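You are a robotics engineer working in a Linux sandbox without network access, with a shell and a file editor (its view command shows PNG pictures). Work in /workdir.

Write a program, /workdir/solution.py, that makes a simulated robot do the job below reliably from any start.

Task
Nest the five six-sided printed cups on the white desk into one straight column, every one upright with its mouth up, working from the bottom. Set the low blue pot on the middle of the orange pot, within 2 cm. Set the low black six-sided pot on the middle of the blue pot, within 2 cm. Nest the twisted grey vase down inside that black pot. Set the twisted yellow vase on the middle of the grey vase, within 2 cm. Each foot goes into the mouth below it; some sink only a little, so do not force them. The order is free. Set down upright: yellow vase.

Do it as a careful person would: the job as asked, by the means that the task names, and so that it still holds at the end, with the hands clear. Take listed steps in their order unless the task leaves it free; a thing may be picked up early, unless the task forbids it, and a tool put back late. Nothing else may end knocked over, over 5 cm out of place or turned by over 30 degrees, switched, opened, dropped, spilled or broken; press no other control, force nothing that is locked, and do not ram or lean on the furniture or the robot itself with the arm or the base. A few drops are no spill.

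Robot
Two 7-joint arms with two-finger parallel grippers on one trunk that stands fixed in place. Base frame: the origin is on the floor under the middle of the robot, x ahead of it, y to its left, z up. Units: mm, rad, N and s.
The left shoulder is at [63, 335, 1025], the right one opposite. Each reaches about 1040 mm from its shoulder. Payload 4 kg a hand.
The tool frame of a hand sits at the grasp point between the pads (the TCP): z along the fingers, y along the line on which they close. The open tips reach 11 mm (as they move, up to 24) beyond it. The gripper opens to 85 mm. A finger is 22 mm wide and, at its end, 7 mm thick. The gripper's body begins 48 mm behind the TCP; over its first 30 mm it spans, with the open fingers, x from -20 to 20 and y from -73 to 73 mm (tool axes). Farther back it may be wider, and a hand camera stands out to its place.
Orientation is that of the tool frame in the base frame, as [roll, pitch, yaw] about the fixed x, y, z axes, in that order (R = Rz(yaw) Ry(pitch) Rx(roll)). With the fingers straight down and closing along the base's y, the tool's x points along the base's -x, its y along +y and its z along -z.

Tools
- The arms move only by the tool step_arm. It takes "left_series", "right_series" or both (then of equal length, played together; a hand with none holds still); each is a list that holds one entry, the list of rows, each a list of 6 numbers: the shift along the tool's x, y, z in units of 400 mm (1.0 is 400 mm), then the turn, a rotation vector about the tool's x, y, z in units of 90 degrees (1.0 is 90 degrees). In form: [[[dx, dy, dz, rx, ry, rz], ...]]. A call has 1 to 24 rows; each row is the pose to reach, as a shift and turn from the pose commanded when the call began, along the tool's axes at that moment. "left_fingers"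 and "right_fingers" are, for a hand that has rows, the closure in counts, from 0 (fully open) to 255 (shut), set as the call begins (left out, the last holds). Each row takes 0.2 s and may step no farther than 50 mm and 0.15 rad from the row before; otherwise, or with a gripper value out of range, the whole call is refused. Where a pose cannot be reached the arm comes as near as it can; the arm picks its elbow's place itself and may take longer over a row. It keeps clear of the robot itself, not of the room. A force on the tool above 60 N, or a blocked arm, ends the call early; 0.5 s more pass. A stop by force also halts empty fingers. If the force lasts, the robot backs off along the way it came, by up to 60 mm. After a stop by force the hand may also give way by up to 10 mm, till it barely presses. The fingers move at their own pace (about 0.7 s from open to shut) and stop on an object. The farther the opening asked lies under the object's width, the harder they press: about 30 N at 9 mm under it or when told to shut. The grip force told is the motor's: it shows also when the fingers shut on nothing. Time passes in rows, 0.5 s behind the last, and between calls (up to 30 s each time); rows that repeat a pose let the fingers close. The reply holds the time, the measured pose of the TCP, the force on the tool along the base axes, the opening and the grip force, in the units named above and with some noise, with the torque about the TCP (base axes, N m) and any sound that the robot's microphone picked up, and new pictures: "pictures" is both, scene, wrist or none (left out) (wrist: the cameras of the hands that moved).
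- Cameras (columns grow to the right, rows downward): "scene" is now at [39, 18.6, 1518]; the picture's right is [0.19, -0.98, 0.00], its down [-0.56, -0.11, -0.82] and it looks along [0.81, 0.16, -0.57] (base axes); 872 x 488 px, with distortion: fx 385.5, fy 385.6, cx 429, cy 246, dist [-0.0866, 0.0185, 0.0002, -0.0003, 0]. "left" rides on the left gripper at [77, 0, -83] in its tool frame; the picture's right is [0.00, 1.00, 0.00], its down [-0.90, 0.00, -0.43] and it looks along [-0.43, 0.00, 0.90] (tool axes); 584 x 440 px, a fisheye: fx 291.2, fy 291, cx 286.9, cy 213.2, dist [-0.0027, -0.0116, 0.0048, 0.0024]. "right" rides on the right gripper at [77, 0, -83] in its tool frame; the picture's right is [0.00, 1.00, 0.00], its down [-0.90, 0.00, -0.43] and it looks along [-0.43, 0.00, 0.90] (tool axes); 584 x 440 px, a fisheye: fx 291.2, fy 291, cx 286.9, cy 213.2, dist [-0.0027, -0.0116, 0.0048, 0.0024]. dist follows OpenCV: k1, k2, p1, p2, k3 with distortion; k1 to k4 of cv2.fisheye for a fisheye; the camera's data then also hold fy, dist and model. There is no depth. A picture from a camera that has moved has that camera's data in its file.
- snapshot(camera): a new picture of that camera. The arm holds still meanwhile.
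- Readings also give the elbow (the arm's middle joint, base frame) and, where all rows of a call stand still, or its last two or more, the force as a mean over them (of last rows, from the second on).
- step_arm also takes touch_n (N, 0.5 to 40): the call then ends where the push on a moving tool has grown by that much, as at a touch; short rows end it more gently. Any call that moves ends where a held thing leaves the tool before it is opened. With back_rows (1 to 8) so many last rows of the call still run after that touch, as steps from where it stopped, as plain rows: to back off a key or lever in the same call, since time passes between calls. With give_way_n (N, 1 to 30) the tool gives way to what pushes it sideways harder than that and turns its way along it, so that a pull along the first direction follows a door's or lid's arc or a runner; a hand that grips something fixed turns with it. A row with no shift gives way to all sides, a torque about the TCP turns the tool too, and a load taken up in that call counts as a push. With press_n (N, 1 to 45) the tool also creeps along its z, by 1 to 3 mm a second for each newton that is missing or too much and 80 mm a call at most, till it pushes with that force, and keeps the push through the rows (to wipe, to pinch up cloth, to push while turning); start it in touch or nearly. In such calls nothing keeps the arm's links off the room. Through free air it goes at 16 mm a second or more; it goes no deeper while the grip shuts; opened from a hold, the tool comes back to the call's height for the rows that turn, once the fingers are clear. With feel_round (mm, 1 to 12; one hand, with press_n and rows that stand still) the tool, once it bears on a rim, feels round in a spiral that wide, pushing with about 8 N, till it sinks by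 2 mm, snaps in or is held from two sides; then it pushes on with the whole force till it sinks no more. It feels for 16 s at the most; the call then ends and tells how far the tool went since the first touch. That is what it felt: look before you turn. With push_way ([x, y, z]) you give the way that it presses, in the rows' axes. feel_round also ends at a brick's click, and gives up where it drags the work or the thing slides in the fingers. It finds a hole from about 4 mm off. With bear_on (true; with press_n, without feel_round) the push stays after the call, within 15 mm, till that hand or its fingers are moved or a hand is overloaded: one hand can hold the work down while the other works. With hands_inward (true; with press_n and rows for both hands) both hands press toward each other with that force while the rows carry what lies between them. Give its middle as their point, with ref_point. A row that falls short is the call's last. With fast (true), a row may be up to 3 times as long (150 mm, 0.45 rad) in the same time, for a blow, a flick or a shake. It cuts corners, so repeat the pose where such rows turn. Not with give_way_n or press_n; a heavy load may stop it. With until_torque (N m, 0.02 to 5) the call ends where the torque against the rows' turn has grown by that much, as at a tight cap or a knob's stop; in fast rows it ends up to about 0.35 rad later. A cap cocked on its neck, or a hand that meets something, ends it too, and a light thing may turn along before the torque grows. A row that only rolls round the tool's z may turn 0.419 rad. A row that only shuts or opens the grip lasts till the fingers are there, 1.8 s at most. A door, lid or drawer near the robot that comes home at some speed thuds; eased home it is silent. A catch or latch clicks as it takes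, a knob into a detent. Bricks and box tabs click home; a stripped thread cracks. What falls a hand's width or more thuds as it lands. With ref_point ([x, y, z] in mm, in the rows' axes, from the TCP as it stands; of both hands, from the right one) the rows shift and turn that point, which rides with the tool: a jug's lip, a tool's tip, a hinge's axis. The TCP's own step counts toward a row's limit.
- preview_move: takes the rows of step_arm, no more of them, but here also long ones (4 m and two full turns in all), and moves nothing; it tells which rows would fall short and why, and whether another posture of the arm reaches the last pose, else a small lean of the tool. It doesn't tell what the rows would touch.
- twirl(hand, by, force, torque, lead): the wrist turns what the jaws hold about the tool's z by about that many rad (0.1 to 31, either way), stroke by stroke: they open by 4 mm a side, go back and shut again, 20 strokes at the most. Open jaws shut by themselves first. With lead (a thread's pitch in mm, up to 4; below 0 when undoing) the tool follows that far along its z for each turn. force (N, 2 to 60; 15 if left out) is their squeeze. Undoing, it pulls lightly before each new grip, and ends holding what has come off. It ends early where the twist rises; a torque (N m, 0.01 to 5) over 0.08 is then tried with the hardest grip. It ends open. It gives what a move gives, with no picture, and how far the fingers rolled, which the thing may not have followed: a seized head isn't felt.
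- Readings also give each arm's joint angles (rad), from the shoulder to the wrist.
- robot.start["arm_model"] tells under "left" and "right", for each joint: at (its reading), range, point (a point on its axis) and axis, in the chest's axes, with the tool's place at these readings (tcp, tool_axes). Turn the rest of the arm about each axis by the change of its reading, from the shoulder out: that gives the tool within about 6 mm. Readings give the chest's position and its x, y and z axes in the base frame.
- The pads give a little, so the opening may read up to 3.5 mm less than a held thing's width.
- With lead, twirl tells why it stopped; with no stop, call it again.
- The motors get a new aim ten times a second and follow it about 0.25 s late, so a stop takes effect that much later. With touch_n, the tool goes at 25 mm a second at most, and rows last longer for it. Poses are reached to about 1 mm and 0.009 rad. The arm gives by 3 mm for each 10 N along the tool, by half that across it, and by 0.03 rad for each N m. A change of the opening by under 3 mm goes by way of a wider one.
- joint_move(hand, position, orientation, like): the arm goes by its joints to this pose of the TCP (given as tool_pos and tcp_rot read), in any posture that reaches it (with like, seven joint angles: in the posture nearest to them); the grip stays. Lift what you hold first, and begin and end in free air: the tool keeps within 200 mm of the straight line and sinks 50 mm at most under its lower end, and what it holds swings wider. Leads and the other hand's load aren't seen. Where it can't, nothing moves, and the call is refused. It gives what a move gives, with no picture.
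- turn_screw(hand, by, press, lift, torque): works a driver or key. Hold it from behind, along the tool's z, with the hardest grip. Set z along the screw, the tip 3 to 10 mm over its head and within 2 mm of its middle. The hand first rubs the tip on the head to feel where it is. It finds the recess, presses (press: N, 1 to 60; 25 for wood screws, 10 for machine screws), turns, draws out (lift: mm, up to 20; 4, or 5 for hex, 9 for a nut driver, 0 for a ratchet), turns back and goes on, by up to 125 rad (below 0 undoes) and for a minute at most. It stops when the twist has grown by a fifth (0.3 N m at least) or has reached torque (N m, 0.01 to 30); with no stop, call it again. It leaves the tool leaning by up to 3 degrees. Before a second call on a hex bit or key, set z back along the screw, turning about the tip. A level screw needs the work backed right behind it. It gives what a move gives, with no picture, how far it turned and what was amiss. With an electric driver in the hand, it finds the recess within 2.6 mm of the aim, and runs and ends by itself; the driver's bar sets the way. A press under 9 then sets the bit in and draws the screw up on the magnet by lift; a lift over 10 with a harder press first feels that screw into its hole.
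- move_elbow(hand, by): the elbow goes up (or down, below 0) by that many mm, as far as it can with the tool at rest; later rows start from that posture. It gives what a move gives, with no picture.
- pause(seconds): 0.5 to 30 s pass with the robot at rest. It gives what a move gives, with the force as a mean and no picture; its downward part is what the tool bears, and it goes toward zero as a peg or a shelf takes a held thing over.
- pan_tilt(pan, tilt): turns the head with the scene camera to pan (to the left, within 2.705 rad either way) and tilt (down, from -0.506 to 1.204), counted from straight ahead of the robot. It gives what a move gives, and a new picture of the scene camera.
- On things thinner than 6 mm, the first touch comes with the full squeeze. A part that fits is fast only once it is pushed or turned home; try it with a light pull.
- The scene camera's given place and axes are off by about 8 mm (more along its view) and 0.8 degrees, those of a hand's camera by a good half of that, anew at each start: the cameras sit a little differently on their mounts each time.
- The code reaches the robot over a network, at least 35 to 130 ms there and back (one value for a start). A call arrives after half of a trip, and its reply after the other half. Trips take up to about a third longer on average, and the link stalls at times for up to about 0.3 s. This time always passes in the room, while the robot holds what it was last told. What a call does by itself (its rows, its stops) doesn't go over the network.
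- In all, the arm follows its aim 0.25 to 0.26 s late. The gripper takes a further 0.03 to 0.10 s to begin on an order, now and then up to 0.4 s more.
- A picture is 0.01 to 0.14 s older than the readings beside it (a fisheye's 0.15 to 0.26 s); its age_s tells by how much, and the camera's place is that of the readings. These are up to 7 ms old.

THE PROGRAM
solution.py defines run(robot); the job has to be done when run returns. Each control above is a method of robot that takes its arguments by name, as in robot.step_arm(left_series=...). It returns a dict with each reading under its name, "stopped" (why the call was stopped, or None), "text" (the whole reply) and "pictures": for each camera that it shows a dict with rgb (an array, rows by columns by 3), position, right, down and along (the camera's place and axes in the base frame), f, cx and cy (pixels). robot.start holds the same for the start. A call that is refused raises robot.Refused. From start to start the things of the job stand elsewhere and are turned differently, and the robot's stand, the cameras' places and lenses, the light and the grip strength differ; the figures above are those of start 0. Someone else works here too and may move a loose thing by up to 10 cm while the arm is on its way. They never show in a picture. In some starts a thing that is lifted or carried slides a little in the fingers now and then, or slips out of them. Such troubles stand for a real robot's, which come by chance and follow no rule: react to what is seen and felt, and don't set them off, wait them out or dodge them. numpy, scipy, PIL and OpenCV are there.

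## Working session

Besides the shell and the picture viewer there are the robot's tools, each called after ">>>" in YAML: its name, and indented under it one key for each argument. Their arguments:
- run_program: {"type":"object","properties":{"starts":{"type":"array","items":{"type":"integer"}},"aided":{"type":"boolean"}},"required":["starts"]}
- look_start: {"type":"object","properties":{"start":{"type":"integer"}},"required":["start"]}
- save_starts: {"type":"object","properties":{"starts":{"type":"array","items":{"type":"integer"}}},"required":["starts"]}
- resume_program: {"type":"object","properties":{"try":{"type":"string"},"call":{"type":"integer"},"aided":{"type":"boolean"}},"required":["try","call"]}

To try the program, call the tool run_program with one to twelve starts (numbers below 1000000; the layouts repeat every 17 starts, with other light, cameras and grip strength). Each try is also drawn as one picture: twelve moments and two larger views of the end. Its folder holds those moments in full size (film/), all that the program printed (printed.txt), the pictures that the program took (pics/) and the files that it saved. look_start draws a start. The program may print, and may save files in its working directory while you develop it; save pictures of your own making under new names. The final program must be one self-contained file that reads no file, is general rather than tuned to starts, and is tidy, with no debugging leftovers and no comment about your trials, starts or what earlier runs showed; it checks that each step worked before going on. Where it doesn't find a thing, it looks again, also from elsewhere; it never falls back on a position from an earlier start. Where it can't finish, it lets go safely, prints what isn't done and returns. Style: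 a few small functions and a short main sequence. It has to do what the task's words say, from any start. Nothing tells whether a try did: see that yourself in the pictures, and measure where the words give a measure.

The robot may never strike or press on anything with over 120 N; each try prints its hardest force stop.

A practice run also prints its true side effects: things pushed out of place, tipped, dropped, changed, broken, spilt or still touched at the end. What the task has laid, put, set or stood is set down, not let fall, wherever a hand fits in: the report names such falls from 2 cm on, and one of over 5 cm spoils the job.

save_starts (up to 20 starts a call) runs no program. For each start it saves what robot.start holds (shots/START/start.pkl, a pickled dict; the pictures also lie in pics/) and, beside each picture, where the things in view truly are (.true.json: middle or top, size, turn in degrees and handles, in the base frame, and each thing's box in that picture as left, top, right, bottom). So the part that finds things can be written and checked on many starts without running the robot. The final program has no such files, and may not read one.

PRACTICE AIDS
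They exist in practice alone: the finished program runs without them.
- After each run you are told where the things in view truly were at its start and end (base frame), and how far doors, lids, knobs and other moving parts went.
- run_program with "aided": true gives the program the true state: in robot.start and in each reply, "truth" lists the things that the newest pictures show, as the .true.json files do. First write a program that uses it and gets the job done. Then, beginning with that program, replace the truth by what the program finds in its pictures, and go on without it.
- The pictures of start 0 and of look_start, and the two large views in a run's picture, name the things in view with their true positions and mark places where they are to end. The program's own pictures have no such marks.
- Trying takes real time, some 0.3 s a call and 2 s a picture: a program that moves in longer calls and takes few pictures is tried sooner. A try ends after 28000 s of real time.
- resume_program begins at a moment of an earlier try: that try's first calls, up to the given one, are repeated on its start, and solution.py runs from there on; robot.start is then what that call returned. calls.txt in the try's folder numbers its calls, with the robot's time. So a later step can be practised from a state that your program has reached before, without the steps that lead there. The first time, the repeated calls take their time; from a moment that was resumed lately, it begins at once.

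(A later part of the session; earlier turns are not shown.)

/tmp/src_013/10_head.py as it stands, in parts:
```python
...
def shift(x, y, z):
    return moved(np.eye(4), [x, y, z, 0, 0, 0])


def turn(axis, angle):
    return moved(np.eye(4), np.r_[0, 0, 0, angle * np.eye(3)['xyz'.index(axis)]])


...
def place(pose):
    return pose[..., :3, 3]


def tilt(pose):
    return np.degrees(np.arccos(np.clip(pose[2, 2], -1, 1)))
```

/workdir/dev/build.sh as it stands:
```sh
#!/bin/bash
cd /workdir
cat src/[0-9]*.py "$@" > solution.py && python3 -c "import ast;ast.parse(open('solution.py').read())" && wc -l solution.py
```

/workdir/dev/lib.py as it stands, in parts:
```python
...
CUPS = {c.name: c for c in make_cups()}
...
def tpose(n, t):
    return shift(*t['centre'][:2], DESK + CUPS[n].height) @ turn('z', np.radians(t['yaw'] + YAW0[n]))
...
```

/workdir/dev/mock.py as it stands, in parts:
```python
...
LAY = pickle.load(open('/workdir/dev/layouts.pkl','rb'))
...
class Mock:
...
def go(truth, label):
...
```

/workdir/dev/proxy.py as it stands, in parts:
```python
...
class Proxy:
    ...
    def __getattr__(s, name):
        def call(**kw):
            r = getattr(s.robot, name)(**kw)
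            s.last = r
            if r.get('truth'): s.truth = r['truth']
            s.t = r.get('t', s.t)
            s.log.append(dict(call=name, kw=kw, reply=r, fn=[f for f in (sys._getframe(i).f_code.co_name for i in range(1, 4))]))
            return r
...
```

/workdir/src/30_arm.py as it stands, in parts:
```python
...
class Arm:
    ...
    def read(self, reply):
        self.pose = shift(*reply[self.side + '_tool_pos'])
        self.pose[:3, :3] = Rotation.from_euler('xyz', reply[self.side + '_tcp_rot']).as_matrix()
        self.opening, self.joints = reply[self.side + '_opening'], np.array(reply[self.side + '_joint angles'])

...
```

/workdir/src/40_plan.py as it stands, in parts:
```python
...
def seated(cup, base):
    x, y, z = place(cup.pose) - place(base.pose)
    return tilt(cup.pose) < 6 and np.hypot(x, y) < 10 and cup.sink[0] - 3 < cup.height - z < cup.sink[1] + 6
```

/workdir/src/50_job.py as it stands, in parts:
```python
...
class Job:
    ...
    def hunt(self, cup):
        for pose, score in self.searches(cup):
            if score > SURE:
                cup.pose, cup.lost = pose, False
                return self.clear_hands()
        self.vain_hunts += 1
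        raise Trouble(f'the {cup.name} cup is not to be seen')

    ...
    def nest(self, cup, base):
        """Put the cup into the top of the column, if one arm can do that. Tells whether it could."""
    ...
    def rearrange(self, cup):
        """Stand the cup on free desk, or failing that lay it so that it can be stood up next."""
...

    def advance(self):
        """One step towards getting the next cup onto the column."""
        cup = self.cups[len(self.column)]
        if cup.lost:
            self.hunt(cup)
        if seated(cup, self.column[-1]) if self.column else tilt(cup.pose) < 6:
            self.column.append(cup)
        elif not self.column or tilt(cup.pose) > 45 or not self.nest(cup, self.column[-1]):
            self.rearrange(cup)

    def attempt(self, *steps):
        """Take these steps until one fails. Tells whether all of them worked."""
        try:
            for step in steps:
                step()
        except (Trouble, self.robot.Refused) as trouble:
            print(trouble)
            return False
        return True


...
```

>>> run_program:
  starts: [211,212,213,214,215,216,217,218]
  aided: true

```text
start 211: the program crashed; ended at 57 s after 26 calls; force stops 0; side effects: g printed pot is still touched; picture: runs/016_start211/film.png
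truly, at the start (base frame, mm): printed pot middle [644.0, 29.0, 817.0], turned 12.0 degrees; printed pot middle [818.0, -24.0, 817.0], turned 45.0 degrees; printed pot middle [648.0, -313.0, 817.0], turned 176.0 degrees; printed vase middle [746.0, 298.0, 829.0], turned -176.0 degrees; printed vase middle [776.0, 152.0, 843.0], turned 10.0 degrees
truly, at the end (base frame, mm): printed pot middle [818.0, -23.0, 862.0], turned 0.0 degrees; printed pot middle [818.0, -24.0, 818.0], turned 45.0 degrees; printed pot middle [648.0, -313.0, 817.0], turned 176.0 degrees; printed vase middle [746.0, 298.0, 829.0], turned -176.0 degrees; printed vase middle [776.0, 152.0, 843.0], turned 10.0 degrees; safety goggles middle [1020.0, 20.0, 827.0], turned -70.0 degrees; mug middle [1180.0, -20.0, 837.0], turned -50.0 degrees; keyboard middle [880.0, -380.0, 803.0], turned -87.0 degrees; notebook middle [950.0, 320.0, 796.0], turned -78.0 degrees
Traceback (most recent call last):
  File "solution.py", line 871, in run
    try: _run(PROXY)
         ~~~~^^^^^^^
  File "solution.py", line 813, in run
    job.attempt(job.advance)
    ~~~~~~~~~~~^^^^^^^^^^^^^
  File "solution.py", line 799, in attempt
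    step()
    ~~~~^^
  File "solution.py", line 792, in advance
    elif not self.column or tilt(cup.pose) > 45 or not self.nest(cup, self.column[-1]):
                                                       ~~~~~~~~~^^^^^^^^^^^^^^^^^^^^^^
  File "solution.py", line 767, in nest
    self.insert(arm, base, self.bring(arm, base))
    ~~~~~~~~~~~^^^^^^^^^^^^^^^^^^^^^^^^^^^^^^^^^^
  File "solution.py", line 841, in g
    after(self, r, *a, **k)
    ~~~~~^^^^^^^^^^^^^^^^^^
  File "solution.py", line 856, in <lambda>
    _wrap(Job, 'insert', lambda j, r, arm, base, seat: note('insert', arm.cup.name + ' rel%.0f' % (np.degrees(np.arctan2(*(np.linalg.inv(base.pose) @ arm.pose @ arm.hold)[1::-1, 0])) % 60), arm.side, arm.pose @ arm.hold, base.pose, arm.cup.height, PROXY.last[arm.side + '_force'], PROXY.last['stopped']))
                                                                                                                                                                                                                                                        ~~~~~~~~~~^^^^^^^^^^^^^^^^^^^^^
KeyError: 'right_force'

start 212: the program crashed; ended at 56 s after 26 calls; force stops 0; side effects: g printed pot is still touched; picture: runs/016_start212/film.png
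truly, at the start (base frame, mm): printed pot middle [798.0, -82.0, 817.0], turned -33.0 degrees; printed pot middle [661.0, -198.0, 817.0], turned -83.0 degrees; printed pot middle [633.0, -319.0, 817.0], turned -94.0 degrees; printed vase middle [774.0, 246.0, 829.0], turned 66.0 degrees; printed vase middle [848.0, 130.0, 843.0], turned -179.0 degrees
truly, at the end (base frame, mm): printed pot middle [661.0, -197.0, 862.0], turned -37.0 degrees; printed pot middle [661.0, -197.0, 817.0], turned -82.0 degrees; printed pot middle [633.0, -319.0, 817.0], turned -94.0 degrees; printed vase middle [774.0, 246.0, 829.0], turned 66.0 degrees; printed vase middle [848.0, 130.0, 843.0], turned -179.0 degrees; keyboard middle [880.0, -380.0, 803.0], turned -87.0 degrees; safety goggles middle [1020.0, 20.0, 827.0], turned -70.0 degrees
Traceback (most recent call last):
  File "solution.py", line 871, in run
    try: _run(PROXY)
         ~~~~^^^^^^^
  File "solution.py", line 813, in run
    job.attempt(job.advance)
    ~~~~~~~~~~~^^^^^^^^^^^^^
  File "solution.py", line 799, in attempt
    step()
    ~~~~^^
  File "solution.py", line 792, in advance
    elif not self.column or tilt(cup.pose) > 45 or not self.nest(cup, self.column[-1]):
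                                                       ~~~~~~~~~^^^^^^^^^^^^^^^^^^^^^^
  File "solution.py", line 767, in nest
    self.insert(arm, base, self.bring(arm, base))
    ~~~~~~~~~~~^^^^^^^^^^^^^^^^^^^^^^^^^^^^^^^^^^
  File "solution.py", line 841, in g
    after(self, r, *a, **k)
    ~~~~~^^^^^^^^^^^^^^^^^^
  File "solution.py", line 856, in <lambda>
    _wrap(Job, 'insert', lambda j, r, arm, base, seat: note('insert', arm.cup.name + ' rel%.0f' % (np.degrees(np.arctan2(*(np.linalg.inv(base.pose) @ arm.pose @ arm.hold)[1::-1, 0])) % 60), arm.side, arm.pose @ arm.hold, base.pose, arm.cup.height, PROXY.last[arm.side + '_force'], PROXY.last['stopped']))
                                                                                                                                                                                                                                                        ~~~~~~~~~~^^^^^^^^^^^^^^^^^^^^^
KeyError: 'right_force'

start 213: the program crashed; ended at 58 s after 27 calls; force stops 0; side effects: g printed pot is still touched; picture: runs/016_start213/film.png
truly, at the start (base frame, mm): printed pot middle [695.0, 5.0, 817.0], turned 120.0 degrees; printed pot middle [847.0, -125.0, 817.0], turned -18.0 degrees; printed pot middle [742.0, -549.0, 817.0], turned -160.0 degrees; printed vase middle [751.0, 123.0, 829.0], turned -16.0 degrees; printed vase middle [853.0, -4.0, 843.0], turned -144.0 degrees
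truly, at the end (base frame, mm): printed pot middle [847.0, -124.0, 862.0], turned 117.0 degrees; printed pot middle [847.0, -124.0, 818.0], turned -18.0 degrees; printed pot middle [742.0, -549.0, 817.0], turned -160.0 degrees; printed vase middle [751.0, 123.0, 829.0], turned -16.0 degrees; printed vase middle [853.0, -4.0, 843.0], turned -144.0 degrees; safety goggles middle [1070.0, -30.0, 827.0], turned -70.0 degrees; keyboard middle [930.0, -430.0, 803.0], turned -87.0 degrees; mug middle [1230.0, -70.0, 837.0], turned -50.0 degrees; notebook middle [1000.0, 270.0, 796.0], turned -78.0 degrees
Traceback (most recent call last):
  File "solution.py", line 871, in run
    try: _run(PROXY)
         ~~~~^^^^^^^
  File "solution.py", line 813, in run
    job.attempt(job.advance)
    ~~~~~~~~~~~^^^^^^^^^^^^^
  File "solution.py", line 799, in attempt
    step()
    ~~~~^^
  File "solution.py", line 792, in advance
    elif not self.column or tilt(cup.pose) > 45 or not self.nest(cup, self.column[-1]):
                                                       ~~~~~~~~~^^^^^^^^^^^^^^^^^^^^^^
  File "solution.py", line 767, in nest
    self.insert(arm, base, self.bring(arm, base))
    ~~~~~~~~~~~^^^^^^^^^^^^^^^^^^^^^^^^^^^^^^^^^^
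  File "solution.py", line 841, in g
    after(self, r, *a, **k)
    ~~~~~^^^^^^^^^^^^^^^^^^
  File "solution.py", line 856, in <lambda>
    _wrap(Job, 'insert', lambda j, r, arm, base, seat: note('insert', arm.cup.name + ' rel%.0f' % (np.degrees(np.arctan2(*(np.linalg.inv(base.pose) @ arm.pose @ arm.hold)[1::-1, 0])) % 60), arm.side, arm.pose @ arm.hold, base.pose, arm.cup.height, PROXY.last[arm.side + '_force'], PROXY.last['stopped']))
                                                                                                                                                                                                                                                        ~~~~~~~~~~^^^^^^^^^^^^^^^^^^^^^
KeyError: 'right_force'

start 214: the program crashed; ended at 63 s after 26 calls; force stops 0; side effects: g printed pot is still touched; picture: runs/016_start214/film.png
truly, at the start (base frame, mm): printed pot middle [697.0, 41.0, 817.0], turned 151.0 degrees; printed pot middle [712.0, -138.0, 817.0], turned 38.0 degrees; printed pot middle [754.0, -337.0, 817.0], turned 10.0 degrees; printed vase middle [807.0, 185.0, 829.0], turned 81.0 degrees; printed vase middle [879.0, -68.0, 843.0], turned 121.0 degrees
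truly, at the end (base frame, mm): printed pot middle [712.0, -137.0, 862.0], turned 143.0 degrees; printed pot middle [712.0, -137.0, 818.0], turned 38.0 degrees; printed pot middle [754.0, -337.0, 817.0], turned 10.0 degrees; printed vase middle [807.0, 185.0, 829.0], turned 81.0 degrees; printed vase middle [879.0, -68.0, 843.0], turned 121.0 degrees; keyboard middle [930.0, -380.0, 803.0], turned -87.0 degrees; safety goggles middle [1070.0, 20.0, 827.0], turned -70.0 degrees
Traceback (most recent call last):
  File "solution.py", line 871, in run
    try: _run(PROXY)
         ~~~~^^^^^^^
  File "solution.py", line 813, in run
    job.attempt(job.advance)
    ~~~~~~~~~~~^^^^^^^^^^^^^
  File "solution.py", line 799, in attempt
    step()
    ~~~~^^
  File "solution.py", line 792, in advance
    elif not self.column or tilt(cup.pose) > 45 or not self.nest(cup, self.column[-1]):
                                                       ~~~~~~~~~^^^^^^^^^^^^^^^^^^^^^^
  File "solution.py", line 767, in nest
    self.insert(arm, base, self.bring(arm, base))
    ~~~~~~~~~~~^^^^^^^^^^^^^^^^^^^^^^^^^^^^^^^^^^
  File "solution.py", line 841, in g
    after(self, r, *a, **k)
    ~~~~~^^^^^^^^^^^^^^^^^^
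  File "solution.py", line 856, in <lambda>
    _wrap(Job, 'insert', lambda j, r, arm, base, seat: note('insert', arm.cup.name + ' rel%.0f' % (np.degrees(np.arctan2(*(np.linalg.inv(base.pose) @ arm.pose @ arm.hold)[1::-1, 0])) % 60), arm.side, arm.pose @ arm.hold, base.pose, arm.cup.height, PROXY.last[arm.side + '_force'], PROXY.last['stopped']))
                                                                                                                                                                                                                                                        ~~~~~~~~~~^^^^^^^^^^^^^^^^^^^^^
KeyError: 'right_force'

start 215: the program crashed; ended at 57 s after 26 calls; force stops 0; side effects: g printed pot is still touched; picture: runs/016_start215/film.png
truly, at the start (base frame, mm): printed pot middle [643.0, 62.0, 817.0], turned -159.0 degrees; printed pot middle [759.0, -72.0, 817.0], turned -26.0 degrees; printed pot middle [642.0, -180.0, 817.0], turned -38.0 degrees; printed vase middle [671.0, 349.0, 829.0], turned -40.0 degrees; printed vase middle [688.0, 227.0, 843.0], turned -76.0 degrees
truly, at the end (base frame, mm): printed pot middle [760.0, -71.0, 862.0], turned -161.0 degrees; printed pot middle [760.0, -71.0, 818.0], turned -26.0 degrees; printed pot middle [642.0, -180.0, 817.0], turned -38.0 degrees; printed vase middle [671.0, 349.0, 829.0], turned -40.0 degrees; printed vase middle [688.0, 227.0, 843.0], turned -76.0 degrees; safety goggles middle [970.0, -30.0, 827.0], turned -70.0 degrees; mug middle [1130.0, -70.0, 837.0], turned -50.0 degrees; keyboard middle [830.0, -430.0, 803.0], turned -87.0 degrees; notebook middle [900.0, 270.0, 796.0], turned -78.0 degrees
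Traceback (most recent call last):
  File "solution.py", line 871, in run
    try: _run(PROXY)
         ~~~~^^^^^^^
  File "solution.py", line 813, in run
    job.attempt(job.advance)
    ~~~~~~~~~~~^^^^^^^^^^^^^
  File "solution.py", line 799, in attempt
    step()
    ~~~~^^
  File "solution.py", line 792, in advance
    elif not self.column or tilt(cup.pose) > 45 or not self.nest(cup, self.column[-1]):
                                                       ~~~~~~~~~^^^^^^^^^^^^^^^^^^^^^^
  File "solution.py", line 767, in nest
    self.insert(arm, base, self.bring(arm, base))
    ~~~~~~~~~~~^^^^^^^^^^^^^^^^^^^^^^^^^^^^^^^^^^
  File "solution.py", line 841, in g
    after(self, r, *a, **k)
    ~~~~~^^^^^^^^^^^^^^^^^^
  File "solution.py", line 856, in <lambda>
    _wrap(Job, 'insert', lambda j, r, arm, base, seat: note('insert', arm.cup.name + ' rel%.0f' % (np.degrees(np.arctan2(*(np.linalg.inv(base.pose) @ arm.pose @ arm.hold)[1::-1, 0])) % 60), arm.side, arm.pose @ arm.hold, base.pose, arm.cup.height, PROXY.last[arm.side + '_force'], PROXY.last['stopped']))
                                                                                                                                                                                                                                                        ~~~~~~~~~~^^^^^^^^^^^^^^^^^^^^^
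KeyError: 'right_force'

start 216: the program crashed; ended at 61 s after 26 calls; force stops 0; side effects: g printed pot is still touched; picture: runs/016_start216/film.png
truly, at the start (base frame, mm): printed pot middle [794.0, -6.0, 817.0], turned -170.0 degrees; printed pot middle [668.0, -163.0, 817.0], turned -176.0 degrees; printed pot middle [686.0, -459.0, 817.0], turned 46.0 degrees; printed vase middle [735.0, 376.0, 829.0], turned -73.0 degrees; printed vase middle [830.0, 156.0, 843.0], turned -118.0 degrees
truly, at the end (base frame, mm): printed pot middle [666.0, -162.0, 862.0], turned 169.0 degrees; printed pot middle [667.0, -162.0, 817.0], turned -176.0 degrees; printed pot middle [686.0, -459.0, 817.0], turned 46.0 degrees; printed vase middle [830.0, 156.0, 843.0], turned -118.0 degrees; keyboard middle [880.0, -380.0, 803.0], turned -87.0 degrees; safety goggles middle [1020.0, 20.0, 827.0], turned -70.0 degrees
Traceback (most recent call last):
  File "solution.py", line 871, in run
    try: _run(PROXY)
         ~~~~^^^^^^^
  File "solution.py", line 813, in run
    job.attempt(job.advance)
    ~~~~~~~~~~~^^^^^^^^^^^^^
  File "solution.py", line 799, in attempt
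    step()
    ~~~~^^
  File "solution.py", line 792, in advance
    elif not self.column or tilt(cup.pose) > 45 or not self.nest(cup, self.column[-1]):
                                                       ~~~~~~~~~^^^^^^^^^^^^^^^^^^^^^^
  File "solution.py", line 767, in nest
    self.insert(arm, base, self.bring(arm, base))
    ~~~~~~~~~~~^^^^^^^^^^^^^^^^^^^^^^^^^^^^^^^^^^
  File "solution.py", line 841, in g
    after(self, r, *a, **k)
    ~~~~~^^^^^^^^^^^^^^^^^^
  File "solution.py", line 856, in <lambda>
    _wrap(Job, 'insert', lambda j, r, arm, base, seat: note('insert', arm.cup.name + ' rel%.0f' % (np.degrees(np.arctan2(*(np.linalg.inv(base.pose) @ arm.pose @ arm.hold)[1::-1, 0])) % 60), arm.side, arm.pose @ arm.hold, base.pose, arm.cup.height, PROXY.last[arm.side + '_force'], PROXY.last['stopped']))
                                                                                                                                                                                                                                                        ~~~~~~~~~~^^^^^^^^^^^^^^^^^^^^^
KeyError: 'left_force'

start 217: the program crashed; ended at 52 s after 26 calls; force stops 0; side effects: g printed pot is still touched; picture: runs/016_start217/film.png
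truly, at the start (base frame, mm): printed pot middle [661.0, 123.0, 817.0], turned 173.0 degrees; printed pot middle [592.0, -66.0, 817.0], turned 113.0 degrees; printed pot middle [660.0, -343.0, 817.0], turned -98.0 degrees; printed vase middle [680.0, 286.0, 829.0], turned -7.0 degrees; printed vase middle [789.0, 112.0, 843.0], turned 145.0 degrees
truly, at the end (base frame, mm): printed pot middle [593.0, -65.0, 862.0], turned 158.0 degrees; printed pot middle [593.0, -66.0, 818.0], turned 113.0 degrees; printed pot middle [660.0, -343.0, 817.0], turned -98.0 degrees; printed vase middle [680.0, 286.0, 829.0], turned -7.0 degrees; printed vase middle [789.0, 112.0, 843.0], turned 145.0 degrees; safety goggles middle [970.0, 20.0, 827.0], turned -70.0 degrees; keyboard middle [830.0, -380.0, 803.0], turned -87.0 degrees
Traceback (most recent call last):
  File "solution.py", line 871, in run
    try: _run(PROXY)
         ~~~~^^^^^^^
  File "solution.py", line 813, in run
    job.attempt(job.advance)
    ~~~~~~~~~~~^^^^^^^^^^^^^
  File "solution.py", line 799, in attempt
    step()
    ~~~~^^
  File "solution.py", line 792, in advance
    elif not self.column or tilt(cup.pose) > 45 or not self.nest(cup, self.column[-1]):
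                                                       ~~~~~~~~~^^^^^^^^^^^^^^^^^^^^^^
  File "solution.py", line 767, in nest
    self.insert(arm, base, self.bring(arm, base))
    ~~~~~~~~~~~^^^^^^^^^^^^^^^^^^^^^^^^^^^^^^^^^^
  File "solution.py", line 841, in g
    after(self, r, *a, **k)
    ~~~~~^^^^^^^^^^^^^^^^^^
  File "solution.py", line 856, in <lambda>
    _wrap(Job, 'insert', lambda j, r, arm, base, seat: note('insert', arm.cup.name + ' rel%.0f' % (np.degrees(np.arctan2(*(np.linalg.inv(base.pose) @ arm.pose @ arm.hold)[1::-1, 0])) % 60), arm.side, arm.pose @ arm.hold, base.pose, arm.cup.height, PROXY.last[arm.side + '_force'], PROXY.last['stopped']))
                                                                                                                                                                                                                                                        ~~~~~~~~~~^^^^^^^^^^^^^^^^^^^^^
KeyError: 'left_force'

start 218: the program crashed; ended at 59 s after 26 calls; force stops 0; side effects: g printed pot is still touched; picture: runs/016_start218/film.png
truly, at the start (base frame, mm): printed pot middle [874.0, 134.0, 817.0], turned 30.0 degrees; printed pot middle [701.0, 104.0, 817.0], turned 166.0 degrees; printed pot middle [703.0, -398.0, 817.0], turned 125.0 degrees; printed vase middle [743.0, 269.0, 829.0], turned 139.0 degrees; printed vase middle [888.0, 1.0, 843.0], turned 19.0 degrees
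truly, at the end (base frame, mm): printed pot middle [702.0, 104.0, 862.0], turned 31.0 degrees; printed pot middle [702.0, 104.0, 817.0], turned 166.0 degrees; printed pot middle [703.0, -398.0, 817.0], turned 125.0 degrees; printed vase middle [743.0, 269.0, 829.0], turned 139.0 degrees; printed vase middle [888.0, 1.0, 843.0], turned 19.0 degrees; safety goggles middle [1070.0, 70.0, 827.0], turned -70.0 degrees; notebook middle [1000.0, 370.0, 796.0], turned -78.0 degrees
Traceback (most recent call last):
  File "solution.py", line 871, in run
    try: _run(PROXY)
         ~~~~^^^^^^^
  File "solution.py", line 813, in run
    job.attempt(job.advance)
    ~~~~~~~~~~~^^^^^^^^^^^^^
  File "solution.py", line 799, in attempt
    step()
    ~~~~^^
  File "solution.py", line 792, in advance
    elif not self.column or tilt(cup.pose) > 45 or not self.nest(cup, self.column[-1]):
                                                       ~~~~~~~~~^^^^^^^^^^^^^^^^^^^^^^
  File "solution.py", line 767, in nest
    self.insert(arm, base, self.bring(arm, base))
    ~~~~~~~~~~~^^^^^^^^^^^^^^^^^^^^^^^^^^^^^^^^^^
  File "solution.py", line 841, in g
    after(self, r, *a, **k)
    ~~~~~^^^^^^^^^^^^^^^^^^
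  File "solution.py", line 856, in <lambda>
    _wrap(Job, 'insert', lambda j, r, arm, base, seat: note('insert', arm.cup.name + ' rel%.0f' % (np.degrees(np.arctan2(*(np.linalg.inv(base.pose) @ arm.pose @ arm.hold)[1::-1, 0])) % 60), arm.side, arm.pose @ arm.hold, base.pose, arm.cup.height, PROXY.last[arm.side + '_force'], PROXY.last['stopped']))
                                                                                                                                                                                                                                                        ~~~~~~~~~~^^^^^^^^^^^^^^^^^^^^^
KeyError: 'left_force'
```

```bash
cd /workdir; sed -i 's/            s.last = r$/            if "left_force" in r: s.last = r/' dev/proxy.py
cat > dev/smoke.py <<'E'
"""Runs the mock through the logging proxy, to catch errors in either."""
import sys, os
sys.argv = ['x']; __name__ = 'smoke'
exec(open('/workdir/dev/mock.py').read())
os.chdir('/tmp')
_r = Mock.reply
def snap(s, camera): return dict(pictures=_r(s)['pictures'], text='')
Mock.snapshot = snap
exec(open('/workdir/dev/proxy.py').read())
go({n: tpose(n, LAY[0][n]) for n in CUPS}, 'smoke')
truth = {n: tpose(n, LAY[0][n]) for n in CUPS}; truth['blue'] = shift(654, 150, 0) @ turn('z', -1.2) @ CUPS['blue'].lying
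go(truth, 'smoke lying')
E
python3 dev/smoke.py; dev/build.sh dev/proxy.py; python3 dev/ev.py 016 | cut -c1-130 | grep -v '^==' | awk '{print}' | head -30
```

```text
smoke  OK 53 st652 0s  4
smoke lying  OK 69 st700 1s l:blu t81 L-6>t0 L75 5
872 solution.py
7 14.0 survey col 0 ora[818, -21, 845] blu[644, 32, 845] bla[647, -312, 845] gre[746, 300, 868] yel[775, 156, 896]
10 24.8 survey col 1 ora[818, -21, 845] blu[644, 32, 845] bla[647, -312, 845] gre[746, 300, 868] yel[775, 156, 896]
12 33.9 check blue s0.89 d[-1.1 -2.6  0.2] tilt0.3 err [-1.2  0.1  0.5] tt0
14 36.4 check blue s0.87 d[ 0.1 -0.9  0.6] tilt0.4 err [-1.1 -0.8  1.1] tt0
16 40.2 check blue s0.86 d[ 0.3 -0.1 -0. ] tilt0.3 err [-0.8 -1.   1.1] tt0
19 43.7 see_held blue s0.83 d[ 0.4  0.2 -0.1] tilt0.4 err [-1.  -0.5  0.5] tt0
21 46.5 see_held blue s0.84 d[-0.8 -0.4 -0.1] tilt1.0 err [-1.1 -0.3  0.9] tt1
21 46.5 bring orange s0.88 d[-1.2 -3.   0. ] tilt0.0 err [-0.8 -0.1  0.4] tt0
23 48.8 see_held blue s0.88 d[-0.  -0.   0.1] tilt12.0 err [-1.5 -0.9  1. ] tt12
26 56.4 see_held blue s0.82 d[ 0.   0.1 -0.1] tilt0.2 err [-1.3 -1.   0.8] tt0
7 14.1 survey col 0 ora[663, -194, 845] blu[803, -75, 845] bla[635, -317, 845] gre[775, 246, 868] yel[850, 129, 896]
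10 23.7 survey col 1 ora[663, -194, 845] blu[803, -75, 845] bla[635, -317, 845] gre[775, 246, 868] yel[850, 129, 896]
12 32.2 check blue s0.82 d[-4.7 -6.6  1. ] tilt0.6 err [0.5 0.5 1.3] tt0
14 34.6 check blue s0.88 d[-0.9 -0.5 -0.3] tilt0.8 err [-0.2  0.   1. ] tt0
16 38.2 check blue s0.86 d[-0.6 -0.2  0.1] tilt0.6 err [-0.8 -0.2  1.1] tt0
19 41.7 see_held blue s0.83 d[ 1.2 -1.4 -0.2] tilt0.7 err [-1.  -0.4  0.3] tt0
21 45.9 see_held blue s0.91 d[-0.  -0.   0.1] tilt0.2 err [-1.1 -0.5  0.5] tt1
21 45.9 bring orange s0.94 d[-2.2 -2.8  0. ] tilt0.0 err [0.1 0.9 0.3] tt0
23 48.3 see_held blue s0.94 d[ 0.   0.  -0.1] tilt12.0 err [-1.1  0.1  1. ] tt11
26 55.6 see_held blue s0.85 d[ 0.  0. -0.] tilt0.1 err [-0.3  0.5  1. ] tt1
8 19.3 survey col 0 ora[846, -126, 845] blu[696, 7, 845] bla[741, -551, 845] gre[752, 125, 868] yel[854, -3, 896]
11 28.1 survey col 1 ora[846, -126, 845] blu[696, 7, 845] bla[741, -551, 845] gre[752, 125, 868] yel[854, -3, 896]
13 36.5 check blue s0.89 d[-2.3 -2.5 -0.4] tilt0.3 err [-1.2 -0.8 -0. ] tt0
15 38.9 check blue s0.89 d[-0.3  0.2  0.9] tilt0.1 err [-1.5 -0.5  0.8] tt0
17 42.5 check blue s0.86 d[0.1 0.5 0.1] tilt0.1 err [-1.4  0.   0.9] tt0
20 45.8 see_held blue s0.85 d[ 0.4 -0.   0.1] tilt0.2 err [-0.9 -0.4  0.4] tt0
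22 49.0 see_held blue s0.85 d[ 0.   0.  -0.2] tilt1.3 err [-1.5 -0.5  0.7] tt1
22 49.0 bring orange s0.86 d[-0.3  1.3  0. ] tilt0.0 err [-1.3 -0.2  0.4] tt0
24 51.1 see_held blue s0.94 d[-0.  -0.   0.2] tilt12.4 err [-1.4 -0.5  0.4] tt12
27 58.2 see_held blue s0.85 d[ 0.  -0.  -0.2] tilt0.4 err [-1.4 -0.2  0.6] tt0
```

```bash
cd /workdir; cat > dev/sub.py <<'E'
def sub(p, *pairs):
    s = open(p).read()
    for a, b in pairs:
        assert s.count(a) == 1, (p, a, s.count(a))
        s = s.replace(a, b)
    open(p, 'w').write(s)
E
python3 - <<'E'
exec(open('dev/sub.py').read())
s = open('src/50_job.py').read()
a = s.index('    def advance'); b = s.index('    def attempt')
s = s[:a] + '''    def advance(self):
        """Take one step with the first cup that is not yet in its place."""
        for cup in self.cups[len(self.column):]:
            if cup.lost:
                self.hunt(cup)
            if seated(cup, self.column[-1]) if self.column else tilt(cup.pose) < 6:
                self.column.append(cup)
            elif self.column and tilt(cup.pose) < 45 and self.nest(cup, self.column[-1]):
                return
            else:
                return self.rearrange(cup)

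''' + s[b:]
open('src/50_job.py', 'w').write(s)
E
python3 dev/smoke.py && dev/build.sh dev/proxy.py
```

```text
smoke  OK 53 st652 0s  4
smoke lying  OK 69 st700 1s l:blu t81 L-6>t0 L75 5
874 solution.py
```

>>> run_program:
  starts: [211,212,213,214,215,216,217,218]
  aided: true

```text
start 211: the program ran to its end; ended at 198 s after 104 calls; force stops 0; side effects: none; picture: runs/017_start211/film.png
truly, at the start (base frame, mm): printed pot middle [644.0, 29.0, 817.0], turned 12.0 degrees; printed pot middle [818.0, -24.0, 817.0], turned 45.0 degrees; printed pot middle [648.0, -313.0, 817.0], turned 176.0 degrees; printed vase middle [746.0, 298.0, 829.0], turned -176.0 degrees; printed vase middle [776.0, 152.0, 843.0], turned 10.0 degrees
truly, at the end (base frame, mm): printed pot middle [819.0, -24.0, 862.0], turned 2.0 degrees; printed pot middle [819.0, -24.0, 817.0], turned 47.0 degrees; printed pot middle [819.0, -23.0, 906.0], turned -164.0 degrees; printed vase middle [819.0, -23.0, 921.0], turned 153.0 degrees; printed vase middle [819.0, -23.0, 997.0], turned 13.0 degrees

start 212: the program ran to its end; ended at 222 s after 113 calls; force stops 0; side effects: none; picture: runs/017_start212/film.png
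truly, at the start (base frame, mm): printed pot middle [798.0, -82.0, 817.0], turned -33.0 degrees; printed pot middle [661.0, -198.0, 817.0], turned -83.0 degrees; printed pot middle [633.0, -319.0, 817.0], turned -94.0 degrees; printed vase middle [774.0, 246.0, 829.0], turned 66.0 degrees; printed vase middle [848.0, 130.0, 843.0], turned -179.0 degrees
truly, at the end (base frame, mm): printed pot middle [663.0, -196.0, 862.0], turned -66.0 degrees; printed pot middle [663.0, -197.0, 817.0], turned -81.0 degrees; printed pot middle [664.0, -197.0, 906.0], turned -82.0 degrees; printed vase middle [664.0, -197.0, 921.0], turned 24.0 degrees; printed vase middle [665.0, -197.0, 998.0], turned 153.0 degrees
the blue cup is not where it was

start 213: the program ran to its end; ended at 197 s after 102 calls; force stops 0; side effects: none; picture: runs/017_start213/film.png
truly, at the start (base frame, mm): printed pot middle [695.0, 5.0, 817.0], turned 120.0 degrees; printed pot middle [847.0, -125.0, 817.0], turned -18.0 degrees; printed pot middle [742.0, -549.0, 817.0], turned -160.0 degrees; printed vase middle [751.0, 123.0, 829.0], turned -16.0 degrees; printed vase middle [853.0, -4.0, 843.0], turned -144.0 degrees
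truly, at the end (base frame, mm): printed pot middle [846.0, -123.0, 862.0], turned 117.0 degrees; printed pot middle [845.0, -123.0, 817.0], turned -18.0 degrees; printed pot middle [846.0, -123.0, 906.0], turned -138.0 degrees; printed vase middle [847.0, -123.0, 921.0], turned -31.0 degrees; printed vase middle [847.0, -122.0, 998.0], turned -129.0 degrees

start 214: the program ran to its end; ended at 283 s after 138 calls; force stops 0; side effects: none; picture: runs/017_start214/film.png
truly, at the start (base frame, mm): printed pot middle [697.0, 41.0, 817.0], turned 151.0 degrees; printed pot middle [712.0, -138.0, 817.0], turned 38.0 degrees; printed pot middle [754.0, -337.0, 817.0], turned 10.0 degrees; printed vase middle [807.0, 185.0, 829.0], turned 81.0 degrees; printed vase middle [879.0, -68.0, 843.0], turned 121.0 degrees
truly, at the end (base frame, mm): printed pot middle [714.0, -129.0, 862.0], turned 144.0 degrees; printed pot middle [714.0, -129.0, 817.0], turned 39.0 degrees; printed pot middle [715.0, -129.0, 906.0], turned -21.0 degrees; printed vase middle [715.0, -130.0, 921.0], turned 56.0 degrees; printed vase middle [714.0, -130.0, 998.0], turned 109.0 degrees
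the black cup has moved
the right arm stopped: stopped in row 11 (right hand): the held thing left the tool; the commanded pose is now the measured one

start 215: the program ran to its end; ended at 312 s after 159 calls; force stops 0; side effects: none; picture: runs/017_start215/film.png
truly, at the start (base frame, mm): printed pot middle [643.0, 62.0, 817.0], turned -159.0 degrees; printed pot middle [759.0, -72.0, 817.0], turned -26.0 degrees; printed pot middle [642.0, -180.0, 817.0], turned -38.0 degrees; printed vase middle [671.0, 349.0, 829.0], turned -40.0 degrees; printed vase middle [688.0, 227.0, 843.0], turned -76.0 degrees
truly, at the end (base frame, mm): printed pot middle [760.0, -70.0, 862.0], turned -160.0 degrees; printed pot middle [760.0, -70.0, 817.0], turned -25.0 degrees; printed pot middle [760.0, -70.0, 906.0], turned -25.0 degrees; printed vase middle [761.0, -70.0, 921.0], turned -69.0 degrees; printed vase middle [761.0, -69.0, 998.0], turned -77.0 degrees
the right arm stopped: stopped in row 8 (right hand): the held thing left the tool; the commanded pose is now the measured one
the left arm stopped: stopped in row 18 (left hand): the held thing left the tool; the commanded pose is now the measured one

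start 216: the program ran to its end; ended at 202 s after 101 calls; force stops 0; side effects: none; picture: runs/017_start216/film.png
truly, at the start (base frame, mm): printed pot middle [794.0, -6.0, 817.0], turned -170.0 degrees; printed pot middle [668.0, -163.0, 817.0], turned -176.0 degrees; printed pot middle [686.0, -459.0, 817.0], turned 46.0 degrees; printed vase middle [735.0, 376.0, 829.0], turned -73.0 degrees; printed vase middle [830.0, 156.0, 843.0], turned -118.0 degrees
truly, at the end (base frame, mm): printed pot middle [667.0, -162.0, 862.0], turned 170.0 degrees; printed pot middle [667.0, -163.0, 817.0], turned -176.0 degrees; printed pot middle [667.0, -161.0, 906.0], turned 65.0 degrees; printed vase middle [667.0, -161.0, 921.0], turned -128.0 degrees; printed vase middle [666.0, -160.0, 998.0], turned -137.0 degrees

start 217: the program ran to its end; ended at 184 s after 100 calls; force stops 0; side effects: none; picture: runs/017_start217/film.png
truly, at the start (base frame, mm): printed pot middle [661.0, 123.0, 817.0], turned 173.0 degrees; printed pot middle [592.0, -66.0, 817.0], turned 113.0 degrees; printed pot middle [660.0, -343.0, 817.0], turned -98.0 degrees; printed vase middle [680.0, 286.0, 829.0], turned -7.0 degrees; printed vase middle [789.0, 112.0, 843.0], turned 145.0 degrees
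truly, at the end (base frame, mm): printed pot middle [592.0, -62.0, 862.0], turned 161.0 degrees; printed pot middle [591.0, -63.0, 817.0], turned 116.0 degrees; printed pot middle [592.0, -61.0, 906.0], turned -64.0 degrees; printed vase middle [592.0, -61.0, 921.0], turned -49.0 degrees; printed vase middle [592.0, -59.0, 998.0], turned 123.0 degrees

start 218: the program ran to its end; ended at 202 s after 101 calls; force stops 0; side effects: none; picture: runs/017_start218/film.png
truly, at the start (base frame, mm): printed pot middle [874.0, 134.0, 817.0], turned 30.0 degrees; printed pot middle [701.0, 104.0, 817.0], turned 166.0 degrees; printed pot middle [703.0, -398.0, 817.0], turned 125.0 degrees; printed vase middle [743.0, 269.0, 829.0], turned 139.0 degrees; printed vase middle [888.0, 1.0, 843.0], turned 19.0 degrees
truly, at the end (base frame, mm): printed pot middle [701.0, 102.0, 862.0], turned 33.0 degrees; printed pot middle [700.0, 102.0, 817.0], turned 168.0 degrees; printed pot middle [701.0, 101.0, 906.0], turned 168.0 degrees; printed vase middle [701.0, 101.0, 921.0], turned 123.0 degrees; printed vase middle [702.0, 100.0, 995.0], turned 45.0 degrees
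```

```bash
cd /workdir; python3 dev/ev.py 017 insert | cut -c1-100 | grep -v == | awk '{printf "%s %s %s | ", $4, $5, $8} END {print ""}'; for s in 214 215; do python3 dev/ev.py 017_start$s | cut -c1-150 | grep -A12 'held thing' | grep -v 'see_held\|survey'; echo; done
```

```text
blue rel15 9.2 | black rel15 10.3 | grey rel15 52.4 | yellow rel45 15.5 | blue rel15 9.1 | black rel45 10.2 | grey rel45 52.8 | yellow rel15 15.6 | blue rel15 9.3 | black rel45 10.2 | grey rel45 52.1 | yellow rel45 15.0 | blue rel45 9.1 | black rel15 9.8 | grey rel14 51.9 | yellow rel45 15.1 | blue rel45 9.0 | black rel15 9.6 | grey rel15 52.2 | yellow rel45 14.9 | blue rel45 9.4 | black rel15 10.3 | grey rel45 52.4 | yellow rel15 15.0 | blue rel45 9.7 | black rel15 9.2 | grey rel15 53.0 | yellow rel45 14.8 | blue rel45 9.7 | black rel15 9.9 | grey rel15 52.2 | yellow rel45 17.4 | 
49 111.9 trouble the right arm stopped: stopped in row 11 (right hand): the held thing left the tool; the commanded pose is now the measured one
62 133.9 hunt black s0.62 d[  7.6 -20.1  14.7] tilt0.0 err [ 0.6 -0.5  0.3] tt0
65 147.2 check black s0.67 d[-0.3  0.1 -0.5] tilt0.4 err [ 0.5 -0.4 -0.2] tt0
67 149.9 check black s0.90 d[-0.9 -0.2  1.1] tilt0.9 err [-0.2 -0.6  1. ] tt0
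69 153.7 check black s0.90 d[-0.6 -0.   0.1] tilt0.8 err [-0.8 -0.6  1. ] tt0
74 160.9 bring blue s0.81 d[-0.4  7.5  0. ] tilt0.1 err [-0.7 -1.4  0.5] tt1
79 171.1 INSERT black rel15 right sunk 9.8 off [0.9 1.6] F[0.3, 0.4, -0.5] touch
82 174.8 release black s0.89 d[ 0.4 -0.3 -0.3] tilt0.4 err [-0.2  0.1  0.1] tt1

87 169.1 trouble the right arm stopped: stopped in row 8 (right hand): the held thing left the tool; the commanded pose is now the measured one
96 183.4 hunt yellow s0.76 d[ 40.2 168.3  -6.3] tilt83.9 err [0.5 1.4 0.1] tt86
99 194.0 check yellow s0.79 d[-1.4 -0.9 -1.9] tilt85.4 err [-0.4  0.1 -0.5] tt86
101 196.6 check yellow s0.91 d[-0.1  0.1  1. ] tilt85.5 err [-0.5  0.3  0.6] tt86
103 200.2 check yellow s0.87 d[ 0.6 -0.   1. ] tilt85.7 err [-0.4  0.5  1.7] tt86
111 215.7 release yellow s0.79 d[ 0.3 -0.  -0.1] tilt0.4 err [-0.9  0.4  0.2] tt0
118 236.8 check yellow s0.92 d[-0.2  0.2  0.2] tilt0.2 err [-0.9  0.4  0.4] tt0
120 239.3 check yellow s0.94 d[0.4 0.2 0.1] tilt0.3 err [-0.5  0.7  0.5] tt0
122 243.0 check yellow s0.82 d[-0.4  0.3  0.2] tilt0.3 err [-0.9  1.   0.8] tt0
126 251.1 trouble the left arm stopped: stopped in row 18 (left hand): the held thing left the tool; the commanded pose is now the measured one
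135 264.8 hunt yellow s0.84 d[-7.  98.2 66. ] tilt0.0 err [-0.3  1.2 -0. ] tt0
138 276.6 check yellow s0.91 d[ 0.1 -1.5  1.3] tilt0.3 err [ 0.1 -0.2  1.3] tt0
140 279.1 check yellow s0.89 d[-0.3 -0.4 -0.3] tilt0.2 err [-0.4 -0.7  1. ] tt0
142 282.9 check yellow s0.91 d[-0.4  0.1  0.8] tilt0.2 err [-0.7 -0.6  1.8] tt0
147 290.7 bring grey s0.84 d[ 0.3 -0.5 -0. ] tilt0.2 err [-0.7  0.3  0.7] tt0
152 302.1 INSERT yellow rel45 right sunk 14.9 off [-0.3 -0.3] F[1.1, 0.8, -0.7] touch
155 305.7 release yellow s0.91 d[0.3 0.3 0.1] tilt0.1 err [-0.7 -0.8  0.9] tt0
```

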